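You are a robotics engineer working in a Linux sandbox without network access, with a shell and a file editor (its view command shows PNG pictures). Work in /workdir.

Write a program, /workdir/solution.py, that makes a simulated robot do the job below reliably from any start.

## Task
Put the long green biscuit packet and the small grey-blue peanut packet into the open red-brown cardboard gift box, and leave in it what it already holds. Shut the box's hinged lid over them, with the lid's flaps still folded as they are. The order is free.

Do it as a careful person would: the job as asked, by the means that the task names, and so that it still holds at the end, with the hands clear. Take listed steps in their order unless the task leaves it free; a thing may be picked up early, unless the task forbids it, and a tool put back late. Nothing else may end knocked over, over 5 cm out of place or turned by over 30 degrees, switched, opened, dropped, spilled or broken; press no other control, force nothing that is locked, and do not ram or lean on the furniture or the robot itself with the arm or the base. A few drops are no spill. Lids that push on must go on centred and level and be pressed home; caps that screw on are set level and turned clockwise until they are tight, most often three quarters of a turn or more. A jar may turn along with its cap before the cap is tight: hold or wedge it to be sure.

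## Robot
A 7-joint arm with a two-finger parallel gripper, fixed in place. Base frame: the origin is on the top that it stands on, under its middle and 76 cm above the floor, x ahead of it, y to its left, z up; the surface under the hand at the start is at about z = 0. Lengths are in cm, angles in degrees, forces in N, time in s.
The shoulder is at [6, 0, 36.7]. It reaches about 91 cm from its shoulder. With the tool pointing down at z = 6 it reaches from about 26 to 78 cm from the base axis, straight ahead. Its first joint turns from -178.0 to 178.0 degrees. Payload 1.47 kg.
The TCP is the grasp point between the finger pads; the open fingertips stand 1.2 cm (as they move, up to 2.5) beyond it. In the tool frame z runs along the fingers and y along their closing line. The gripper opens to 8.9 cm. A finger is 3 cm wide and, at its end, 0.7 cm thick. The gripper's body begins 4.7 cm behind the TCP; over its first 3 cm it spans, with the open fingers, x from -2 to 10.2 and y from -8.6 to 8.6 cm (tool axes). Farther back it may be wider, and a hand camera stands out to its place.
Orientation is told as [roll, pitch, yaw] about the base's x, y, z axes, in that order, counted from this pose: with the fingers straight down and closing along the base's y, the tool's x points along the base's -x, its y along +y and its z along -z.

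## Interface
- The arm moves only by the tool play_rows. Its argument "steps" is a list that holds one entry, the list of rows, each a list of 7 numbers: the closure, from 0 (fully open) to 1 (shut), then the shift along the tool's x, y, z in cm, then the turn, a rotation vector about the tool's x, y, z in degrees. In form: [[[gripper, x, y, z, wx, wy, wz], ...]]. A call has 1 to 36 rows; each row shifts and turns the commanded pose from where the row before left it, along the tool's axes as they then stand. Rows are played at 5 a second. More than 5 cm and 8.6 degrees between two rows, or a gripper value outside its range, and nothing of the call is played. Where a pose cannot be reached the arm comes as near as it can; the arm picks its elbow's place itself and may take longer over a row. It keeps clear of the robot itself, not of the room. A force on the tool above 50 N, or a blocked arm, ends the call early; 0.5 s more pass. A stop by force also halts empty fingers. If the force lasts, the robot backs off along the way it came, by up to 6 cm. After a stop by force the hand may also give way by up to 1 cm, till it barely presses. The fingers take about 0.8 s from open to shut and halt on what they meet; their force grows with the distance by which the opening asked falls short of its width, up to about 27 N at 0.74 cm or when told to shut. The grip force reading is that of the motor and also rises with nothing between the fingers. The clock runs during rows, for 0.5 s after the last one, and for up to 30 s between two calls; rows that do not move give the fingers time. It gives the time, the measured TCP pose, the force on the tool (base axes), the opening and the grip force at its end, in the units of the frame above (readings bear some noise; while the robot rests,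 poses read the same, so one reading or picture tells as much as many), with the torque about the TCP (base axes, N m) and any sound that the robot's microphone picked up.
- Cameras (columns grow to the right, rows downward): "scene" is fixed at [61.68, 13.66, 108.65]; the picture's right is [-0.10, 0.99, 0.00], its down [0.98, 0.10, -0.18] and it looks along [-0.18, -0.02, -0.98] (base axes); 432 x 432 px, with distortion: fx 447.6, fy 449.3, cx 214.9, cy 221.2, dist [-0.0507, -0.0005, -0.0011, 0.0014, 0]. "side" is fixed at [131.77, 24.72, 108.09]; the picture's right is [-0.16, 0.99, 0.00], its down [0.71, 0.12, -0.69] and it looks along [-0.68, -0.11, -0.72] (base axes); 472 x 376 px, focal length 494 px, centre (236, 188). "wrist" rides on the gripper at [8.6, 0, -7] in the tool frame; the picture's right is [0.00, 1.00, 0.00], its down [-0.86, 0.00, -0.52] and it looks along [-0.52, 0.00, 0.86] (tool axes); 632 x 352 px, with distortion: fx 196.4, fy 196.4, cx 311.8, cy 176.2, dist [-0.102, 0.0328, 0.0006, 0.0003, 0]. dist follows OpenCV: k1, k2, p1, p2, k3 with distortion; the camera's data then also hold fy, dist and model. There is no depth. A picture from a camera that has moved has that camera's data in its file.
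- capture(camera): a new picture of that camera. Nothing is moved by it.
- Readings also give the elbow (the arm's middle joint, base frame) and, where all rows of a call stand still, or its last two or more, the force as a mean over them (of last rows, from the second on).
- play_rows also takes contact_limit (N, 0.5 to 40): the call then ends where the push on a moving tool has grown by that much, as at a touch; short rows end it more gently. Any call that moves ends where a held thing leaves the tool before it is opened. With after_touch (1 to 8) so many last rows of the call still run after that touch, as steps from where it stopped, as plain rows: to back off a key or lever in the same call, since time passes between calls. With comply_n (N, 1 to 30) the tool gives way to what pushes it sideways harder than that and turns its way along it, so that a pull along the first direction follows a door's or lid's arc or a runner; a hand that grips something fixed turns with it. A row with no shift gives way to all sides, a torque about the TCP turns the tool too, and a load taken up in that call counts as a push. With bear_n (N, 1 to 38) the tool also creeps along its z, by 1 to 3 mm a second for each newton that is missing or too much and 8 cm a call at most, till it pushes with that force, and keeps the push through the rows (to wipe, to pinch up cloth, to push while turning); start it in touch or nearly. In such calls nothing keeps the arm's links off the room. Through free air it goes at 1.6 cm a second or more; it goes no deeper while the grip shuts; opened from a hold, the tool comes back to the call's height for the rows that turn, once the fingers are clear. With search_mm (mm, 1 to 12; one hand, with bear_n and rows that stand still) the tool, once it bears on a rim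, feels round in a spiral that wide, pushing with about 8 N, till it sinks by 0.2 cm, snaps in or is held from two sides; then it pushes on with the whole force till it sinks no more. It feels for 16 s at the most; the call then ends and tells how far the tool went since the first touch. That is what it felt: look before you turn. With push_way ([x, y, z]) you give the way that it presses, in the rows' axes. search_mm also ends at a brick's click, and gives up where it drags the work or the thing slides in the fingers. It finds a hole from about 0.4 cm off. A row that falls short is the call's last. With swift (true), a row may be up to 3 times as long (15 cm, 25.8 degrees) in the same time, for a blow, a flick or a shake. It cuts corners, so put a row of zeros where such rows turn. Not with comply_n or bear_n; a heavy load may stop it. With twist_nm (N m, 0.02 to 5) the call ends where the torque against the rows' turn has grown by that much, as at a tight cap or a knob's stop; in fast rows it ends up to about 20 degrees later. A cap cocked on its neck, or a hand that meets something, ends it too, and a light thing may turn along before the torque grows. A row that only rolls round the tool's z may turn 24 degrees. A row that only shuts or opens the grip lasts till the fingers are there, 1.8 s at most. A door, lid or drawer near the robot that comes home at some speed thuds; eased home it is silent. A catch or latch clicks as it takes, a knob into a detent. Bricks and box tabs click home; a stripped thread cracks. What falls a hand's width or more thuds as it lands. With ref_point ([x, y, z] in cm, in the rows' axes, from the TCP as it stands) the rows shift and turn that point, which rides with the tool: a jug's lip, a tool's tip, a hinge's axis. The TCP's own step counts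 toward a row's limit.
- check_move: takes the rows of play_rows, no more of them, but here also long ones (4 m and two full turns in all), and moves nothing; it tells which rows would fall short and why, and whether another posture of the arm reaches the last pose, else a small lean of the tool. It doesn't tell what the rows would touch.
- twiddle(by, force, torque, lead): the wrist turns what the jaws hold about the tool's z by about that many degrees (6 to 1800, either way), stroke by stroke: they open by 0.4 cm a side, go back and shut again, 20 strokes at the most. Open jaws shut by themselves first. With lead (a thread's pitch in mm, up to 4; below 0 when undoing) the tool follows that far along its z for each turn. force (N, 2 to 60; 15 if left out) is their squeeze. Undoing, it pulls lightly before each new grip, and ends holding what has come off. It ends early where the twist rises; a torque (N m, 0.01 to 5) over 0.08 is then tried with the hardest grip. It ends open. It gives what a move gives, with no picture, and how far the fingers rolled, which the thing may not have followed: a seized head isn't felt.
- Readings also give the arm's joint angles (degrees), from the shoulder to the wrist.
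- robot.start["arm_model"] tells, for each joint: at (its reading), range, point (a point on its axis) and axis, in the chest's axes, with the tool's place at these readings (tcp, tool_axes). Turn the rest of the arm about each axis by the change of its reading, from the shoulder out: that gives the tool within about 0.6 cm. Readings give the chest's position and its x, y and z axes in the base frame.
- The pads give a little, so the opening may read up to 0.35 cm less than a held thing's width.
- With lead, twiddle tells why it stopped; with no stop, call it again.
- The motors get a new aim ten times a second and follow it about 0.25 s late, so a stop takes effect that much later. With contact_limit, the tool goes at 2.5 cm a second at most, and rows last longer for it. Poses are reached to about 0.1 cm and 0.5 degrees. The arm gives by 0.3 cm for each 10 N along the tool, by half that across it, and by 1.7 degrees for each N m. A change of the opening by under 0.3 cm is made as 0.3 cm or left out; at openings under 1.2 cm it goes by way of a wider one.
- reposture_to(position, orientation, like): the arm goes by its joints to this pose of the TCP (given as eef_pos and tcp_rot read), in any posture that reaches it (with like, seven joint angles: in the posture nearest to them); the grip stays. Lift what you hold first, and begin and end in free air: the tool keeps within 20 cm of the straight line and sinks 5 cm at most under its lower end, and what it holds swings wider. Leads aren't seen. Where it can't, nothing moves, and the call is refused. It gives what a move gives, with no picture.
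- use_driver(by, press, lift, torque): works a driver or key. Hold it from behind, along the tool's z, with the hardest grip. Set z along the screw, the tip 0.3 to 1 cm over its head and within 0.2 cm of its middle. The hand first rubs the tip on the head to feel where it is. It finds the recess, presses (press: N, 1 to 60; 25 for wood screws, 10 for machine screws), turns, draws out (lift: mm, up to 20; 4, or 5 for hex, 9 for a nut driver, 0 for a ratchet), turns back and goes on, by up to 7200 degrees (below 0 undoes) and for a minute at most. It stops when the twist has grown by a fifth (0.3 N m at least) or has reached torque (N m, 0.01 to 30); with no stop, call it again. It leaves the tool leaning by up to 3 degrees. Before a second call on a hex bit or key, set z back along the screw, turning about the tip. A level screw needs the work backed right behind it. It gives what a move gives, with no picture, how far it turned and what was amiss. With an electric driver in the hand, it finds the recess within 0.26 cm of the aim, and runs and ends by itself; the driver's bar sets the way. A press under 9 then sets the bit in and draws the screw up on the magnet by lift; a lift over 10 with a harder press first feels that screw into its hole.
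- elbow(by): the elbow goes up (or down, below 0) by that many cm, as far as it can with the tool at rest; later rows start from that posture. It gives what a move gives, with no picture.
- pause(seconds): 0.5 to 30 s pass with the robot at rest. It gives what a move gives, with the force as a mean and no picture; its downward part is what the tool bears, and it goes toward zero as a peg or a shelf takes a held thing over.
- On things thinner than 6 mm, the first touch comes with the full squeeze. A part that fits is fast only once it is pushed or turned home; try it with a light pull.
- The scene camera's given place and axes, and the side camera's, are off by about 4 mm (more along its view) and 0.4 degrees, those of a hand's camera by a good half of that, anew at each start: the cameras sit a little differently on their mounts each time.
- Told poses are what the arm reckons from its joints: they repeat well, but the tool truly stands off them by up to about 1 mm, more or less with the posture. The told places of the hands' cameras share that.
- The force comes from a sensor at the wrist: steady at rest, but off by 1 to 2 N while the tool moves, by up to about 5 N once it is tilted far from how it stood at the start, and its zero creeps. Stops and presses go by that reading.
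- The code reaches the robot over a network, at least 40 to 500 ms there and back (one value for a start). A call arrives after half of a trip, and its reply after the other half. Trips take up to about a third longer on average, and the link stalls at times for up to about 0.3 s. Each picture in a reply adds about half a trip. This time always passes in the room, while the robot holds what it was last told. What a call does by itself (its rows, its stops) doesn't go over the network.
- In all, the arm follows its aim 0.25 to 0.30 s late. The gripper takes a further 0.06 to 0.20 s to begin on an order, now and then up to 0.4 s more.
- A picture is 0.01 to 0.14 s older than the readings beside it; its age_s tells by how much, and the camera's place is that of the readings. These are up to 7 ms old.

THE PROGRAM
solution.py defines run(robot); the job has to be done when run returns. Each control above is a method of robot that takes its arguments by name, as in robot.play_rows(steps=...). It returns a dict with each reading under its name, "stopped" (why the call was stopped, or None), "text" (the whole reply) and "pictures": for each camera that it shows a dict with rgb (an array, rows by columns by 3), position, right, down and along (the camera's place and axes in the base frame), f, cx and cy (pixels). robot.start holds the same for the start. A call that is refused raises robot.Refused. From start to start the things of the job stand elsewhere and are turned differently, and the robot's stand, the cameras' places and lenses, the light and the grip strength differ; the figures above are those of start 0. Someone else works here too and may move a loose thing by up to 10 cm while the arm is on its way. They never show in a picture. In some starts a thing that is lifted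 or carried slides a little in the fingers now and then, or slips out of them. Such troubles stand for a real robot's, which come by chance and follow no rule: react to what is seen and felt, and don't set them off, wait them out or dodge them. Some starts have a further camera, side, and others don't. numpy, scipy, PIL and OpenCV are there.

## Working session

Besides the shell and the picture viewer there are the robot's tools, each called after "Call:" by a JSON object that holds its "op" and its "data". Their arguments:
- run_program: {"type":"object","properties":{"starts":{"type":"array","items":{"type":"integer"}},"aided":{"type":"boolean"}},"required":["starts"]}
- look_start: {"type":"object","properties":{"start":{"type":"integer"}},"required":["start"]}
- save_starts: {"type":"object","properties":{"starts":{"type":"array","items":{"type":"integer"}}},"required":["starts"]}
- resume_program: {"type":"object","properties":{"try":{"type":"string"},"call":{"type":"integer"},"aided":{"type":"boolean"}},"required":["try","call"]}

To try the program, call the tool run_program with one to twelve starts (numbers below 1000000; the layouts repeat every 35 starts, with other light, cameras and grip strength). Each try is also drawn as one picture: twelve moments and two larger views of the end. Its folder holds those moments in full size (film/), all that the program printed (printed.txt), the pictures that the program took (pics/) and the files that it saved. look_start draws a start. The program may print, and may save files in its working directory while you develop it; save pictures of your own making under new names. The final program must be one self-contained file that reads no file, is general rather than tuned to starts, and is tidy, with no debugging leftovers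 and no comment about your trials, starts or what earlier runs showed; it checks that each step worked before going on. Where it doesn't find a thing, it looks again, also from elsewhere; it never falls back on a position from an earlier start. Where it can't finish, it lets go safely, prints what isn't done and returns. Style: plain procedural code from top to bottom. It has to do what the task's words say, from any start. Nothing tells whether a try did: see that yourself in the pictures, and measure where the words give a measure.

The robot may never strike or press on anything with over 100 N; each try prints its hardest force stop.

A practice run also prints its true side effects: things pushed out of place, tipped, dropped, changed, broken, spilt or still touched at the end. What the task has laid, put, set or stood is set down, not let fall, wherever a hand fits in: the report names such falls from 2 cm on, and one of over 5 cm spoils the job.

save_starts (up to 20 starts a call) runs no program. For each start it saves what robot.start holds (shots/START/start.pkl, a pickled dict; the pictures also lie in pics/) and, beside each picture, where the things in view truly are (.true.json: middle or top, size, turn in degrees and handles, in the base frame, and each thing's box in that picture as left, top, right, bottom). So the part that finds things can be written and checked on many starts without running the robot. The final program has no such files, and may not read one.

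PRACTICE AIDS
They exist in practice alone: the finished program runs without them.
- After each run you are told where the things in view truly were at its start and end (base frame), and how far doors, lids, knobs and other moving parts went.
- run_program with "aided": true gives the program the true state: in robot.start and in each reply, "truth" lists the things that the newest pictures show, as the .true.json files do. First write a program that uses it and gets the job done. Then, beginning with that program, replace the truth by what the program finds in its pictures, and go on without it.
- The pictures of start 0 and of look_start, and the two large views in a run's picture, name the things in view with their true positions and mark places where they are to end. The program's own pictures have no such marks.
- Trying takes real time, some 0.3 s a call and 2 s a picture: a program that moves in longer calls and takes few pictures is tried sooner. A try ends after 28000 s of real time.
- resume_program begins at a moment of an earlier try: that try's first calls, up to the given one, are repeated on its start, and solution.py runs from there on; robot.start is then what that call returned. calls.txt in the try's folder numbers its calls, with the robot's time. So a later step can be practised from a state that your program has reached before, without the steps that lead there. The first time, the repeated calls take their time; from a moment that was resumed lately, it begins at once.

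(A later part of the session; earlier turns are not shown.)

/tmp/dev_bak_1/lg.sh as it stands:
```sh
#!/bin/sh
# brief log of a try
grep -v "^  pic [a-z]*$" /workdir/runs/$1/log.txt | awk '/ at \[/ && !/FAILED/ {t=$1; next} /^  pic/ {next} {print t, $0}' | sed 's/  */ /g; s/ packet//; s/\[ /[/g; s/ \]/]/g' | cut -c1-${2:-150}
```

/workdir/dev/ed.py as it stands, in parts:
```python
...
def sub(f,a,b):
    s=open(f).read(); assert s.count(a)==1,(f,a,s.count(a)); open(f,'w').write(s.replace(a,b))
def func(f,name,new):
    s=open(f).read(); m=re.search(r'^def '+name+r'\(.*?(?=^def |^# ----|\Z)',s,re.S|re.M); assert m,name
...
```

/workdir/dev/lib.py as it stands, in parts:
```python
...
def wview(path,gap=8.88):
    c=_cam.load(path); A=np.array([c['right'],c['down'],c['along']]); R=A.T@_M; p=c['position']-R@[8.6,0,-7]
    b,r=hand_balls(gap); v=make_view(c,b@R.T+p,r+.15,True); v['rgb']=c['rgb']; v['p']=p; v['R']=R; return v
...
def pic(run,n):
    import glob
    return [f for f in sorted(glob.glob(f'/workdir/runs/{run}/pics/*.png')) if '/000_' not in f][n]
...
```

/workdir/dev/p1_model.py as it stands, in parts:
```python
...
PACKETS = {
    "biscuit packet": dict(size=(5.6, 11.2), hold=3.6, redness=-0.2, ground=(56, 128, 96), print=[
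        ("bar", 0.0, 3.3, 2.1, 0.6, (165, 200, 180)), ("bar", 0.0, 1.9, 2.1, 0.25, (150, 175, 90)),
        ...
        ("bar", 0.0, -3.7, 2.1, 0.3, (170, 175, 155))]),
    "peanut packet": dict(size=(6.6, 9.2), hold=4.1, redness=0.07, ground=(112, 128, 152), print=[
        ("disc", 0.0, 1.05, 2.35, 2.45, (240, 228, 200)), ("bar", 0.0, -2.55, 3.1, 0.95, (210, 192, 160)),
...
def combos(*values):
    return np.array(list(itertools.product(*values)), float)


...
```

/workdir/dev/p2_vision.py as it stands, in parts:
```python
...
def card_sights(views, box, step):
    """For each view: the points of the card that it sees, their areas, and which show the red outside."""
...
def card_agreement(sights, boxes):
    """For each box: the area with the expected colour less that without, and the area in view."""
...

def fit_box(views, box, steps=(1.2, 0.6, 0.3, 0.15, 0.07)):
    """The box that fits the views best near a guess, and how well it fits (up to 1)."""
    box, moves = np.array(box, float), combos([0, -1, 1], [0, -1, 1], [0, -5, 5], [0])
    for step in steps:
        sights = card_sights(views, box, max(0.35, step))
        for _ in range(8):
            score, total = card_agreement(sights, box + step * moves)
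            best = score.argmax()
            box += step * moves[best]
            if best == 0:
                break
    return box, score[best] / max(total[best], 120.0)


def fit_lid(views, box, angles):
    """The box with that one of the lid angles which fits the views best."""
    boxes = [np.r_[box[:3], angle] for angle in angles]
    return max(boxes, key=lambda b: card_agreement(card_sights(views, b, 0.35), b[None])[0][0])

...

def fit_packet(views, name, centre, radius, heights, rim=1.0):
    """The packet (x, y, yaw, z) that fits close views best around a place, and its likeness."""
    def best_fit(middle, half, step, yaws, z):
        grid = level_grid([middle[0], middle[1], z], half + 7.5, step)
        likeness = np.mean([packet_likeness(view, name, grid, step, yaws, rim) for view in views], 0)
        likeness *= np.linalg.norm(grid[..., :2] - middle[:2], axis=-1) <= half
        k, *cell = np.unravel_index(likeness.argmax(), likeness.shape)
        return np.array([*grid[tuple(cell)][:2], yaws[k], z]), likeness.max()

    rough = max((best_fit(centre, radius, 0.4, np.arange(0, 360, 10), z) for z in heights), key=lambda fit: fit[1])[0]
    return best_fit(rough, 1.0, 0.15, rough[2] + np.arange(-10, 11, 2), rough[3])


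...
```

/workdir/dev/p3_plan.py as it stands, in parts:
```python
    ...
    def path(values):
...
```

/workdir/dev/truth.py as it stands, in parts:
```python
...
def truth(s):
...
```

```bash
cd /workdir/dev; cat debug.py; cat ed.py; cat lg.sh; cat tr.py; cat pics.py; cat lib.py; cat t10.py; cat t4.py; ls ..; nproc
```

```text
# ---- dev only
import time as _time
_T0 = _time.process_time()
np.set_printoptions(precision=2, suppress=True, linewidth=200)
_count = itertools.count()
_LOG = open("log.txt", "w")
def _say(*a):
    print(*a, file=_LOG, flush=True)
def _fmt(x):
    if isinstance(x, dict): return "{}"
    if isinstance(x, np.ndarray): return str(x.round(2)).replace("\n", "") if x.size <= 12 and x.shape != (3, 3) else f"<{len(x)}>"
    if isinstance(x, (list, tuple)): return "(" + " ".join(_fmt(y) for y in x[:4]) + ")"
    if isinstance(x, (float, np.floating)): return f"{x:.2f}"
    return "" if callable(x) else str(x)
def _trace(name):
    f = globals()[name]
    def g(*a, **k):
        t = _time.process_time(); r = f(*a, **k)
        _say(f"{name} {_fmt([x for x in a if not isinstance(x, (dict, list))])} -> {_fmt(r)} [{_time.process_time() - t:.1f}]")
        return r
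    globals()[name] = g
for _n in "find_boxes find_packets fit_packet fit_lid mount_error plan_transfer plan_drag plan_place plan_lid in_reach box_moved right_colour packet_in_box inspect_box lay_in_box".split(): _trace(_n)
_fit_box = fit_box
def fit_box(views, box, steps=None):
    if steps: return _fit_box(views, box, steps)
    r = _fit_box(views, box); a, t = card_agreement(card_sights(views, box, .35), box[None]); _say("fit_box", len(views), _fmt(r), f"before {a[0]:.0f}/{t[0]:.0f} after {r[1] * max(t[0], 120):.0f}"); return r
_follow = follow_held
def follow_held(a, b, held):
    h, q = _follow(a, b, held); _say("held", _fmt(h[7] - held[7]), f"swing {(h[9] - h[5] - held[9] + held[5])[2]:.1f} q {q:.2f}"); return h, q
_arrived = arrived
def arrived(job, reply, pose):
    ok = _arrived(job, reply, pose)
    _say("   ", reply["time_s"], "at", reply["eef_pos"], reply["tcp_rot"], "gap", reply["finger_gap"], "F", reply["wrist_force"], "J", [round(j) for j in reply["joint angles"]], "" if ok else f"FAILED {_fmt(pose[0])} {reply['stopped']}")
    if not ok: print("failed move", reply["time_s"], str(reply["stopped"])[:90])
    return ok
_update_room = update_room
def update_room(job):
    _update_room(job); np.save("things.npy", job["things"].astype("f2"))
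_run = run
def run(robot):
    capture = robot.capture; last = [None]
    def traced(camera):
        reply = capture(camera=camera)
        o = [f"{t['name'][:4]} {t['centre']} {t.get('yaw')} t{t.get('tilt')} {t.get('foot_top_z')}" for t in reply.get("truth", []) if t["name"] in ("biscuit packet", "peanut packet", "gift box")][:3]
        _say("  pic", camera, "#%d" % next(_count), *([] if o == last[0] else o)); last[0] = o
        return reply
    robot.capture = traced
    _run(robot); print("cpu", round(_time.process_time() - _T0))
import re
def sub(f,a,b):
    s=open(f).read(); assert s.count(a)==1,(f,a,s.count(a)); open(f,'w').write(s.replace(a,b))
def func(f,name,new):
    s=open(f).read(); m=re.search(r'^def '+name+r'\(.*?(?=^def |^# ----|\Z)',s,re.S|re.M); assert m,name
    t=s[:m.start()]+(new.strip('\n')+'\n\n\n' if new else '')+s[m.end():]
    open(f,'w').write(t.rstrip('\n')+'\n\n' if f[1]!='4' else t.rstrip('\n')+'\n')
#!/bin/sh
# brief log of a try
awk '/ at \[/ && !/FAILED/ {t=$1; next} /^  pic/ {p=$3; next} {print t, p, $0}' /workdir/runs/$1/log.txt | sed 's/ packet//g; s/  */ /g; s/\[ /[/g; s/ \]/]/g; s/ \[[0-9.]*\]$//' | cut -c1-${2:-150}
import sys,re
# truth trail of a try: changes of the packets' and the box's true places
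t='0';last={}
for l in open(f'/workdir/runs/{sys.argv[1]}/log.txt'):
    m=re.match(r'\s+([\d.]+) at \[(.*?)\] \[(.*?)\] gap ([\d.]+)',l)
    if m: t,p,g=m.group(1),[round(float(x)) for x in m.group(2).split(',')],m.group(4)
    if l.startswith('  pic'):
        o=''
        for n,c in re.findall(r'(bisc|pean|gift) \[(.*?)\]',l):
            c=[float(x) for x in c.split(',')]
            if n in last and max(abs(a-b) for a,b in zip(c,last[n]))>.45: o+=f' {n}{c}'
            last[n]=c
        if o: print(t,l.split()[2],'tcp',p,g,o.replace(', ',' '))
import sys,glob
# pics.py run crop(0/1) n... : files of the captures with these numbers (#n in the log)
F=[f for f in sorted(glob.glob(f'/workdir/runs/{sys.argv[1]}/pics/*.png')) if '/000_' not in f]
for n in sys.argv[3:]: print(F[int(n)]+('@170,20,460,320' if sys.argv[2]=='1' else ''),end=' ')
import sys,os
_d=os.path.dirname(os.path.abspath(__file__))
for _f in sorted(os.listdir(_d)):
    if _f[0]=='p' and _f[1].isdigit(): exec(compile(open(_d+'/'+_f).read(),_f,'exec'))
from truth import *
def start_views(d,cams=('scene','side','wrist')):
    arm=arm_chain(d); c,r=hand_balls(d['finger_gap']); R=turn('xyz',d['tcp_rot'])@TOOL_DOWN
    c=c@R.T+d['eef_pos']; l,lr=link_balls(arm,np.array([d['joint angles']]))
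    return [make_view(d['pictures'][k],np.vstack([c,l[0]]),np.r_[r+.15,lr],k=='wrist') for k in cams]
import cam as _cam
_M=np.array([[0,1,0],[-.8561,0,-.5168],[-.5168,0,.8561]])
def wview(path,gap=8.88):
    c=_cam.load(path); A=np.array([c['right'],c['down'],c['along']]); R=A.T@_M; p=c['position']-R@[8.6,0,-7]
    b,r=hand_balls(gap); v=make_view(c,b@R.T+p,r+.15,True); v['rgb']=c['rgb']; v['p']=p; v['R']=R; return v
def draw_box(v,box):
    im=np.clip(np.exp(v['colour'][...,:1]+np.stack([v['colour'][...,2],0*v['colour'][...,2],v['colour'][...,1]],-1))*(.5+.5*v['valid'][...,None]),0,255).astype('u1')
    im=cv2.resize(im,None,fx=2,fy=2,interpolation=cv2.INTER_CUBIC)
    for P in box_panels(box[3]):
        cv2.polylines(im,[np.int32((pixels_of(v,from_frame(box,P))*2+.5)*16)],True,(0,255,255),1,cv2.LINE_AA,4)
    return im
np.set_printoptions(precision=2,suppress=True,linewidth=200)
def pic(run,n):
    import glob
    return [f for f in sorted(glob.glob(f'/workdir/runs/{run}/pics/*.png')) if '/000_' not in f][n]
def card_img(v): return np.uint8(np.dstack([0.25*v['cloth'],v['card'][...,1],v['card'][...,0]])*200+40*v['valid'][...,None]).clip(0,255)
from lib import *
run=sys.argv[1]; box=truth(int(run.split('start')[1])%35)[0]; rows=[]
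for n in map(int,sys.argv[2:]):
    v=wview(pic(run,n),3.5); rows.append(np.vstack([cv2.resize(draw_box(v,box),None,fx=.4,fy=.4,interpolation=cv2.INTER_AREA),cv2.resize(card_img(v),None,fx=.8,fy=.8)]))
    print(n,[x[0].round() for x in card_agreement(card_sights([v],box,.35),box[None])])
rows+=[rows[0]*0]*(-len(rows)%3)
cv2.imwrite('/tmp/m.png',np.vstack([np.hstack(rows[k:k+3]) for k in range(0,len(rows),3)]))
from lib import *
import time
def truth_room(T):
    pts=[]
    for k,t in T.items():
        if 'size' in t and 'packet' not in k and k not in('gift box','wafer bar') and 'shredded' not in k and t.get('foot_top_z',[0,0])[1]>3:
            w,l,_=t['size']; z=t['foot_top_z'][1]
            pts.append(from_frame([*t['centre'][:2],t['yaw']],block_points([-w/2,-l/2,z],[w/2,l/2,z+.1],1.)))
    return np.vstack(pts+[np.zeros((0,3))])
card=box_field(100.)
for s in map(int,sys.argv[1:]):
    box,P,T=truth(s); job=dict(arm=arm_chain(start(s)),box=box,card=card,room=room_field(truth_room(T)),packed={},held=None)
    for n in ('biscuit','peanut'):
        name=n+' packet'; pk=np.array([*P[n][:2],P[n][3],1.3]); t=time.time()
        v,c=plan_transfer(job,name,pk); g=v[None,:4]; held=held_points(name,pk,g,*grasp_poses(name,pk,g)[:2])
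        gs=grasp_strain(job,name,pk,g)[0]; pts=to_frame(box,placed(held,*place_poses(job,held,v[None,4:])))[0]
        ax=pts[9]-pts[5]; nrm=unit(np.cross(ax,pts[12]-pts[2]))
        print(s,n[:4],f'{c:5.1f} g{gs:4.1f}',v[:4].round(1),v[4:].round(1),'tilt',round(np.degrees(np.arccos(abs(nrm[2])))),f'{time.time()-t:.1f}s')
        job['packed'][name]=np.array([*pts[7,:2],np.degrees(np.arctan2(ax[1],ax[0]))-90,1.3])
    t=time.time(); v,c=plan_lid(job); print(s,'lid ',f'{c:5.1f}',v.round(1),f'{time.time()-t:.1f}s',flush=True)
dev
pics
runs
shots
solution.py
start0
summ.py
2
```

View /workdir/start0/pics/000_scene.png

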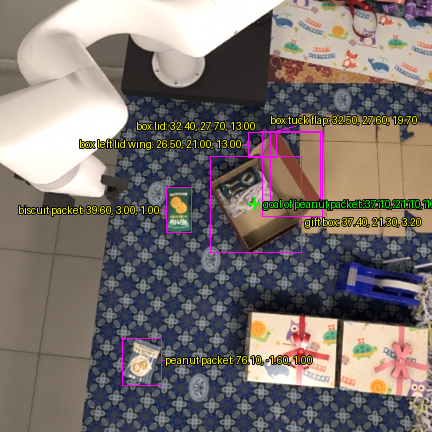

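```bash
cd /workdir/dev; ls ../runs | tr '\n' ' '; ./lg.sh 011_start21 170 | head -120; cat truth.py
```

```text
003_start0 004_start0 005_start0 006_start0 007_start0 008_start0 009_start0 009_start1 009_start20 009_start3 010_start11 010_start12 010_start16 010_start18 011_start17 011_start18 011_start19 011_start20 011_start21 011_start23 011_start26 011_start29 011_start3 011_start7 012_start11 012_start12 012_start16 012_start6  #2 find_boxes (100.00) -> (([58.7 35.9 32. 100.] 0.78) ([58.7 35.9 32. 100.] 0.78) ([58.5 35.9 32. 100.] 0.77) ([58.5 35.9 32. 100.] 0.77))
18.0 #6 mount_error ([58.7 35.9 32. 100.]) -> [0.17 0.02 -0.11 0.18 0.1 -0.04]
18.0 #6 fit_box 4 ([58.62 36.05 32.75 100.] 0.93) before 316/364 after 340
18.0 #6 fit_lid ([58.62 36.05 32.75 100.] <33>) -> [58.62 36.05 32.75 100.]
18.0 #6 inspect_box ([58.7 35.9 32. 100.]) -> ({} {} {} {})
18.0 #9 find_packets (biscuit) -> (([66.4 54.6 100. 1.3] 0.68) ([46.6 15. 320. 1.3] 0.35) ([34. 9. 120. 1.3] 0.32) ([24.4 15. 120. 1.3] 0.30))
30.8 #11 fit_packet (biscuit [66.4 54.6 100. 1.3] 14.00) -> ([66.8 55. 94. 1.3] 0.82)
30.8 #11 right_colour (biscuit [66.8 55. 94. 1.3]) -> True
30.8 #11 plan_transfer (biscuit [66.8 55. 94. 1.3]) -> ([198. 40. 9. 0.07 2.57 0.07 2.7 78.92 27.33 -8.04] 5.26)
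56.6 #12 fit_box 1 ([59.14 35.68 37.25 100.] 0.17) before 19/45 after 21
56.6 #12 box_moved () -> False
59.0 #13 fit_packet (biscuit [66.8 55. 94. 1.3] 3.00) -> ([66.75 54.95 94. 1.3] 0.82)
69.4 #15 held [-0.08 -0.05 0.06] swing 0.8 q 0.94
71.7 #15 plan_place (biscuit <15>) -> ([3.81 0.02 2.32 85.32 31.51 3.27] 0.84)
71.7 #15 in_reach () -> True
79.6 #16 held [-0.22 -0.8 -0.02] swing 2.4 q 0.16
81.7 #17 held [-0.23 0.28 0.21] swing -2.4 q 0.49
83.8 #17 lay_in_box (biscuit) -> False
85.5 #18 fit_packet (biscuit [58.62 36.05 32.75 100.] 6.00 -0.70) -> ([60.02 29.85 80. 4.3] 0.23)
85.5 #18_in_box (biscuit) -> None
85.5 #21 find_packets (biscuit) -> (([62.2 53.4 100. 1.3] 0.63) ([26.2 15. 140. 1.3] 0.30) ([35.2 9.6 320. 1.3] 0.23) ([73. 23.4 140. 1.3] 0.23))
93.3 #23 fit_packet (biscuit [62.2 53.4 100. 1.3] 14.00) -> ([62.85 53.8 112. 1.3] 0.77)
93.3 #23 right_colour (biscuit [62.85 53.8 112. 1.3]) -> True
93.3 #23 plan_transfer (biscuit [62.85 53.8 112. 1.3]) -> ([163.57 38.39 5.39 0.58 3.91 0.09 2.65 88.51 31.6 5.1] 3.48)
111.0 #24 fit_box 1 ([59.52 35.97 40.25 100.] 0.81) before 91/123 after 99
111.0 #24 box_moved () -> False
113.6 #25 fit_packet (biscuit [62.85 53.8 112. 1.3] 3.00) -> ([62.8 53.75 114. 1.3] 0.78)
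134.0 #27 held [-0.04 -0.03 0.08] swing 0.5 q 0.97
136.5 #27 plan_place (biscuit <15>) -> ([3.72 0.01 2.4 88.46 29.66 2.9] 0.80)
136.5 #27 in_reach () -> True
145.0 #28 held [-0.1 -0.18 0.1] swing 0.3 q 0.83
145.0 #29 fit_box 1 ([59.83 34.55 33.15 100.] 0.14) before -32/51 after 17
145.0 #29 box_moved () -> True
145.0 #32 find_boxes (100.00) -> (([59.9 34.5 34. 100.] 0.40) ([56.5 -18.5 60. 100.] 0.01) ([59.7 -17.3 154. 100.] 0.01) ([57.7 -18.1 248. 100.] 0.01))
158.3 #34 fit_box 2 ([58.85 35.7 33.6 100.] 0.48) before 105/217 after 104
158.3 #34 inspect_box ([59.9 34.5 34. 100.]) -> None
161.1 #37 find_boxes (100.00) -> (([59.9 34.5 34. 100.] 0.40) ([59.9 34.5 34. 100.] 0.40) ([59.7 34.5 34. 100.] 0.40) ([74.9 -11.1 292. 100.] 0.00))
172.7 #39 fit_box 2 ([58.85 35.7 33.6 100.] 0.48) before 103/215 after 103
172.7 #39 inspect_box ([59.9 34.5 34. 100.]) -> None
175.5 #42 find_boxes (100.00) -> (([60.1 34.5 34. 100.] 0.42) ([60.1 34.5 34. 100.] 0.42) ([59.9 34.5 34. 100.] 0.42) ([59.9 34.5 34. 100.] 0.42))
188.8 #44 fit_box 2 ([58.83 35.69 33.55 100.] 0.48) before 93/216 after 104
188.8 #44 inspect_box ([60.1 34.5 34. 100.]) -> None
191.7 #47 find_boxes (100.00) -> (([59.5 34.5 34. 100.] 0.38) ([59.5 34.5 34. 100.] 0.38) ([59.7 34.5 36. 100.] 0.38) ([59.7 34.5 36. 100.] 0.38))
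202.2 #49 fit_box 2 ([59.42 34.73 32.5 100.] 0.51) before 106/216 after 110
202.2 #49 fit_lid ([59.42 34.73 32.5 100.] <33>) -> [59.42 34.73 32.5 100.]
202.2 #49 inspect_box ([59.5 34.5 34. 100.]) -> ({} {})
202.2 #49 plan_place (biscuit <15>) -> ([3.65 -0. 2.27 87.31 29.18 3.18] 0.80)
202.2 #49 in_reach () -> True
213.2 #50 held [0.58 0.2 0.46] swing 1.2 q 0.22
215.4 #51 held [-1.21 0.79 1.2] swing -0.5 q 0.38
217.5 #51 lay_in_box (biscuit) -> False
219.1 #52 fit_packet (biscuit [59.42 34.73 32.5 100.] 6.00 -0.70) -> ([63.02 29.93 256. 2.3] 0.24)
219.1 #52_in_box (biscuit) -> None
219.1 #55 find_packets (biscuit) -> (([26.2 15. 140. 1.3] 0.24) ([35.2 9.6 320. 1.3] 0.23) ([73. 25.2 120. 1.3] 0.23) ([41.2 4.8 20. 1.3] 0.22))
225.4 #58 find_packets (biscuit) -> (([49. -11.4 20. 1.3] 0.44) ([26.2 16.8 100. 1.3] 0.30) ([45.4 22.8 320. 1.3] 0.28) ([48.4 15.6 320. 1.3] 0.27))
230.3 #60 fit_packet (biscuit [49. -11.4 20. 1.3] 14.00) -> ([49.55 -11.65 14. 1.3] 0.76)
230.3 #60 right_colour (biscuit [49.55 -11.65 14. 1.3]) -> True
230.3 #60 plan_transfer (biscuit [49.55 -11.65 14. 1.3]) -> ([175.7 -17.51 -4.87 0.18 3.93 -0.04 2.64 -90.3 -11.75 -4.57] 1.76)
235.5 #61 fit_box 1 ([59.27 35.78 43. 100.] 0.12) before 9/127 after 15
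235.5 #61 box_moved () -> False
237.7 #62 fit_packet (biscuit [49.55 -11.65 14. 1.3] 3.00) -> ([49.5 -11.55 14. 1.3] 0.70)
252.3 #64 held [0.11 -0. 0.06] swing -0.2 q 0.94
254.6 #64 plan_place (biscuit <15>) -> ([3.81 -0.02 2.37 -90.32 -11.14 -1.89] 0.55)
254.6 #64 in_reach () -> True
262.0 #65 held [-0.15 0.03 0.09] swing 0.2 q 0.82
262.0 #66 fit_box 1 ([58.74 36. 32.5 100.] 0.16) before 5/35 after 19
262.0 #66 box_moved () -> True
262.0 #69 find_boxes (100.00) -> (([59.9 34.9 36. 100.] 0.27) ([56.5 -18.5 60. 100.] 0.01) ([58.9 -17.7 148. 100.] 0.01) ([57.7 -18.1 248. 100.] 0.01))
271.6 #71 fit_box 2 ([59.45 34.82 32.65 100.] 0.53) before 95/206 after 109
271.6 #71 fit_lid ([59.45 34.82 32.65 100.] <33>) -> [59.45 34.82 32.65 96.]
271.6 #71 inspect_box ([59.9 34.9 36. 100.]) -> ({} {})
271.6 #71 plan_place (biscuit <15>) -> ([3.78 -0.01 2.26 -90.75 -9.31 -1.68] 0.49)
271.6 #71 in_reach () -> True
278.6 #72 held [-0.04 -0.06 0.14] swing 0.1 q 0.99
278.6 #73 fit_box 1 ([58.77 36.02 32.65 96.] 0.19) before 6/35 after 23
278.6 #73 box_moved () -> True
278.6 #76 find_boxes (96.00) -> (([56.5 -18.5 60. 96.] 0.01) ([58.9 -17.7 148. 96.] 0.01) ([57.7 -18.1 248. 96.] 0.01) ([59.5 -17.7 150. 96.] 0.01))
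285.7 #79 find_boxes (96.00) -> (([59.3 35.3 36. 96.] 0.50) ([59.3 35.3 36. 96.] 0.50) ([76.9 -8.1 210. 96.] 0.00) ([76.5 -13.3 296. 96.] 0.00))
296.8 #81 fit_box 2 ([58.85 35.53 32.65 96.] 0.71) before 126/203 after 145
296.8 #81 fit_lid ([58.85 35.53 32.65 96.] <33>) -> [58.85 35.53 32.65 92.]
296.8 #81 inspect_box ([59.3 35.3 36. 96.]) -> ({} {})
296.8 #81 plan_place (biscuit <15>) -> ([3.85 -0.03 2.18 -91.23 -11.86 -1.53] 0.43)
296.8 #81 in_reach () -> True
305.3 #82 held [-0.66 0.31 0.45] swing -4.0 q 0.31
307.3 #83 held [0.39 0. -0.39] swing -0.2 q 0.86
321.0 #84 lay_in_box (biscuit) -> True
322.7 #85 fit_packet (biscuit [58.85 35.53 32.65 92.] 6.00 -0.70) -> ([64.45 34.73 230. 1.3] 0.61)
322.7 #85_in_box (biscuit) -> [4.28 -3.69 197.35 1.3]
322.7 #88 find_packets (peanut) -> (([24.4 15.6 280. 1.3] 0.86) ([73. 24.6 180. 1.3] 0.53) ([67.6 55.2 280. 1.3] 0.52) ([28. -0. 200. 1.3] 0.50))
332.6 #90 fit_packet (peanut [24.4 15.6 280. 1.3] 14.00) -> ([25.35 16. 282. 1.3] 0.88)
332.6 #90 right_colour (peanut [25.35 16. 282. 1.3]) -> True
332.6 #90 plan_transfer (peanut [25.35 16. 282. 1.3]) -> ([0.18 -15.55 0.98 0.15 1.87 0.46 3.11 -99.8 -13.27 3.37] 1.57)
337.8 #91 box_moved () -> False
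340.1 #92 fit_packet (peanut [25.35 16. 282. 1.3] 3.00) -> ([25.05 15.8 280. 1.3] 0.83)
349.9 #94 held [-0.28 -0.01 0.89] swing 0.2 q 0.76
351.5 #95 held [0.1 -0.01 -0.02] swing -0.0 q 0.94
355.2 #95 plan_place (peanut <15>) -> ([1.09 0.9 2.74 -91.87 -13.58 0.53] 1.15)
355.2 #95 in_reach () -> True
362.0 #96 held [0.13 0.01 0.01] swing 0.8 q 0.71
362.0 #97 fit_box 1 ([58.7 35.91 32.25 92.] 0.20) before 12/35 after 24
362.0 #97 box_moved () -> False
374.1 #98 lay_in_box (peanut) -> True
375.8 #99 fit_packet (peanut [58.85 35.53 32.65 92.] 6.00 -0.70) -> ([59.4 36.88 212. 1.3] 0.83)
375.8 #99_in_box (peanut) -> [1.19 0.84 179.35 1.3]
375.8 #99 plan_lid () -> ([-0.02 11.01 89.8 -0.02 -0.14] 0.00)
382.4 #100 fit_box 1 ([58.93 35.68 33.8 92.] 0.96) before 162/169 after 163
382.4 #100 box_moved () -> False
401.0 #101 fit_lid ([58.85 35.53 32.65 92.] <66>) -> [58.85 35.53 32.65 0.]
import json,pickle,numpy as np
def truth(s):
    T={}
    for c in ['scene','wrist','side']:
        for t in json.load(open(f'/workdir/shots/{s}/pics/000_{c}.true.json'))['things']: T[t['name']]=t
    b=T['gift box']; a=np.radians(b['yaw'])
    if 'box lid' in T:
        ax=T['box lid']['axis']
    box=np.array([b['centre'][0]-.4*np.cos(a),b['centre'][1]-.4*np.sin(a),b['yaw'],100.])
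    P={k:np.array([*T[k+' packet']['centre'],T[k+' packet']['yaw']]) for k in ('biscuit','peanut')}
    return box,P,T
def start(s): return pickle.load(open(f'/workdir/shots/{s}/start.pkl','rb'))
```

```bash
cd /workdir/dev; cat > /tmp/e.py <<'EOF'
import sys; sys.path.insert(0,'/workdir/dev')
from ed import *
sub('p1_model.py','hold=3.6','hold=3.2'); sub('p1_model.py','hold=4.1','hold=3.4')
func('p2_vision.py','fit_box','''
def fit_box(views, box, steps=(1.2, 0.6, 0.3, 0.15, 0.07)):
    """The box that fits the views best near a guess, and how well it fits (up to 1)."""
    box, moves = np.array(box, float), combos([0, -1, 1], [0, -1, 1], [0, -1, 1], [0, -1, 1])[:, ::-1]
    for step in steps:
        sights = {}
        for _ in range(8):
            boxes = box + step * moves * [1, 1, 5, 5]
            for guess in boxes[::27]:
                if round(guess[3], 2) not in sights:
                    sights[round(guess[3], 2)] = card_sights(views, guess, max(0.35, step))
            score, total = np.hstack([card_agreement(sights[round(group[0, 3], 2)], group) for group in np.split(boxes, 3)])
            best = (score - 0.3 * np.abs(boxes[:, 3] - box[3])).argmax()
            box = boxes[best]
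            if best == 0:
                break
    return box, score[best] / max(total[best], 120.0)
''')
sub('p2_vision.py','''def fit_packet(views, name, centre, radius, heights, rim=1.0):''','''def fit_packet(views, name, centre, radius, heights, rim=1.0, yaws=np.arange(0, 360, 10)):''')
sub('p2_vision.py','''0.4, np.arange(0, 360, 10), z)''','''0.4, yaws, z)''')
EOF
python3 /tmp/e.py
cat > t11.py <<'EOF'
from lib import *
import time
run='011_start21'; box=truth(21)[0]; print(box)
for ns,gap in (((3,4,5,6),8.88),((33,34),3.5),((70,71),3.5),((24,),8.88),((29,),3.5),((61,),8.88),((66,),3.5),((12,),8.88),((100,),0)):
    V=[wview(pic(run,n),gap) for n in ns]; t=time.time()
    print(ns,fit_box(V,box+[.5,-.4,2,0]),card_agreement(card_sights(V,box,.35),box[None]),round(time.time()-t,2))
EOF
python3 t11.py
```

```text
[ 58.56  36.08  33.   100.  ]
(3, 4, 5, 6) (array([ 58.76,  36.05,  33.1 , 100.  ]), np.float64(0.9189869325823942)) (array([323.27]), array([366.06])) 1.21
(33, 34) (array([58.76, 35.91, 32.35, 91.35]), np.float64(0.8709894142890954)) (array([68.85]), array([234.24])) 0.47
(70, 71) (array([58.76, 35.98, 32.75, 91.  ]), np.float64(0.870491179696779)) (array([68.45]), array([234.49])) 0.53
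(24,) (array([58.91, 36.28, 33.1 , 89.15]), np.float64(0.8996948064528367)) (array([78.]), array([91.67])) 0.35
(29,) (array([58.24, 36.8 , 33.5 , 88.4 ]), np.float64(0.23451563373676898)) (array([-46.32]), array([73.16])) 0.16
(61,) (array([ 58.76,  37.63, 127.8 , 105.6 ]), np.float64(-0.5977431215357918)) (array([-77.31]), array([231.63])) 0.63
(66,) (array([58.83, 35.98, 32.35, 90.6 ]), np.float64(0.10054621546112835)) (array([-11.51]), array([121.37])) 0.26
(12,) (array([59.22, 35.9 , 37.3 , 99.25]), np.float64(0.17675443311161843)) (array([17.71]), array([45.61])) 0.36
(100,) (array([58.69, 35.91, 33.85, 86.5 ]), np.float64(0.8651336268796705)) (array([88.02]), array([142.41])) 0.18
```

```bash
cd /workdir/dev; sed -i 's/^run=sys.argv\[1\]; box=truth(int(run.split(.start.)\[1\])%35)\[0\]; rows=\[\]/&; box[3]=float(os.environ.get("LID",100))/' t10.py; LID=91 python3 t10.py 011_start21 61 12 29 66 91 97
```

```text
61 [np.float64(21.0), np.float64(120.0)]
12 [np.float64(-9.0), np.float64(25.0)]
29 [np.float64(25.0), np.float64(54.0)]
66 [np.float64(6.0), np.float64(117.0)]
91 [np.float64(0.0), np.float64(0.0)]
97 [np.float64(5.0), np.float64(118.0)]
```

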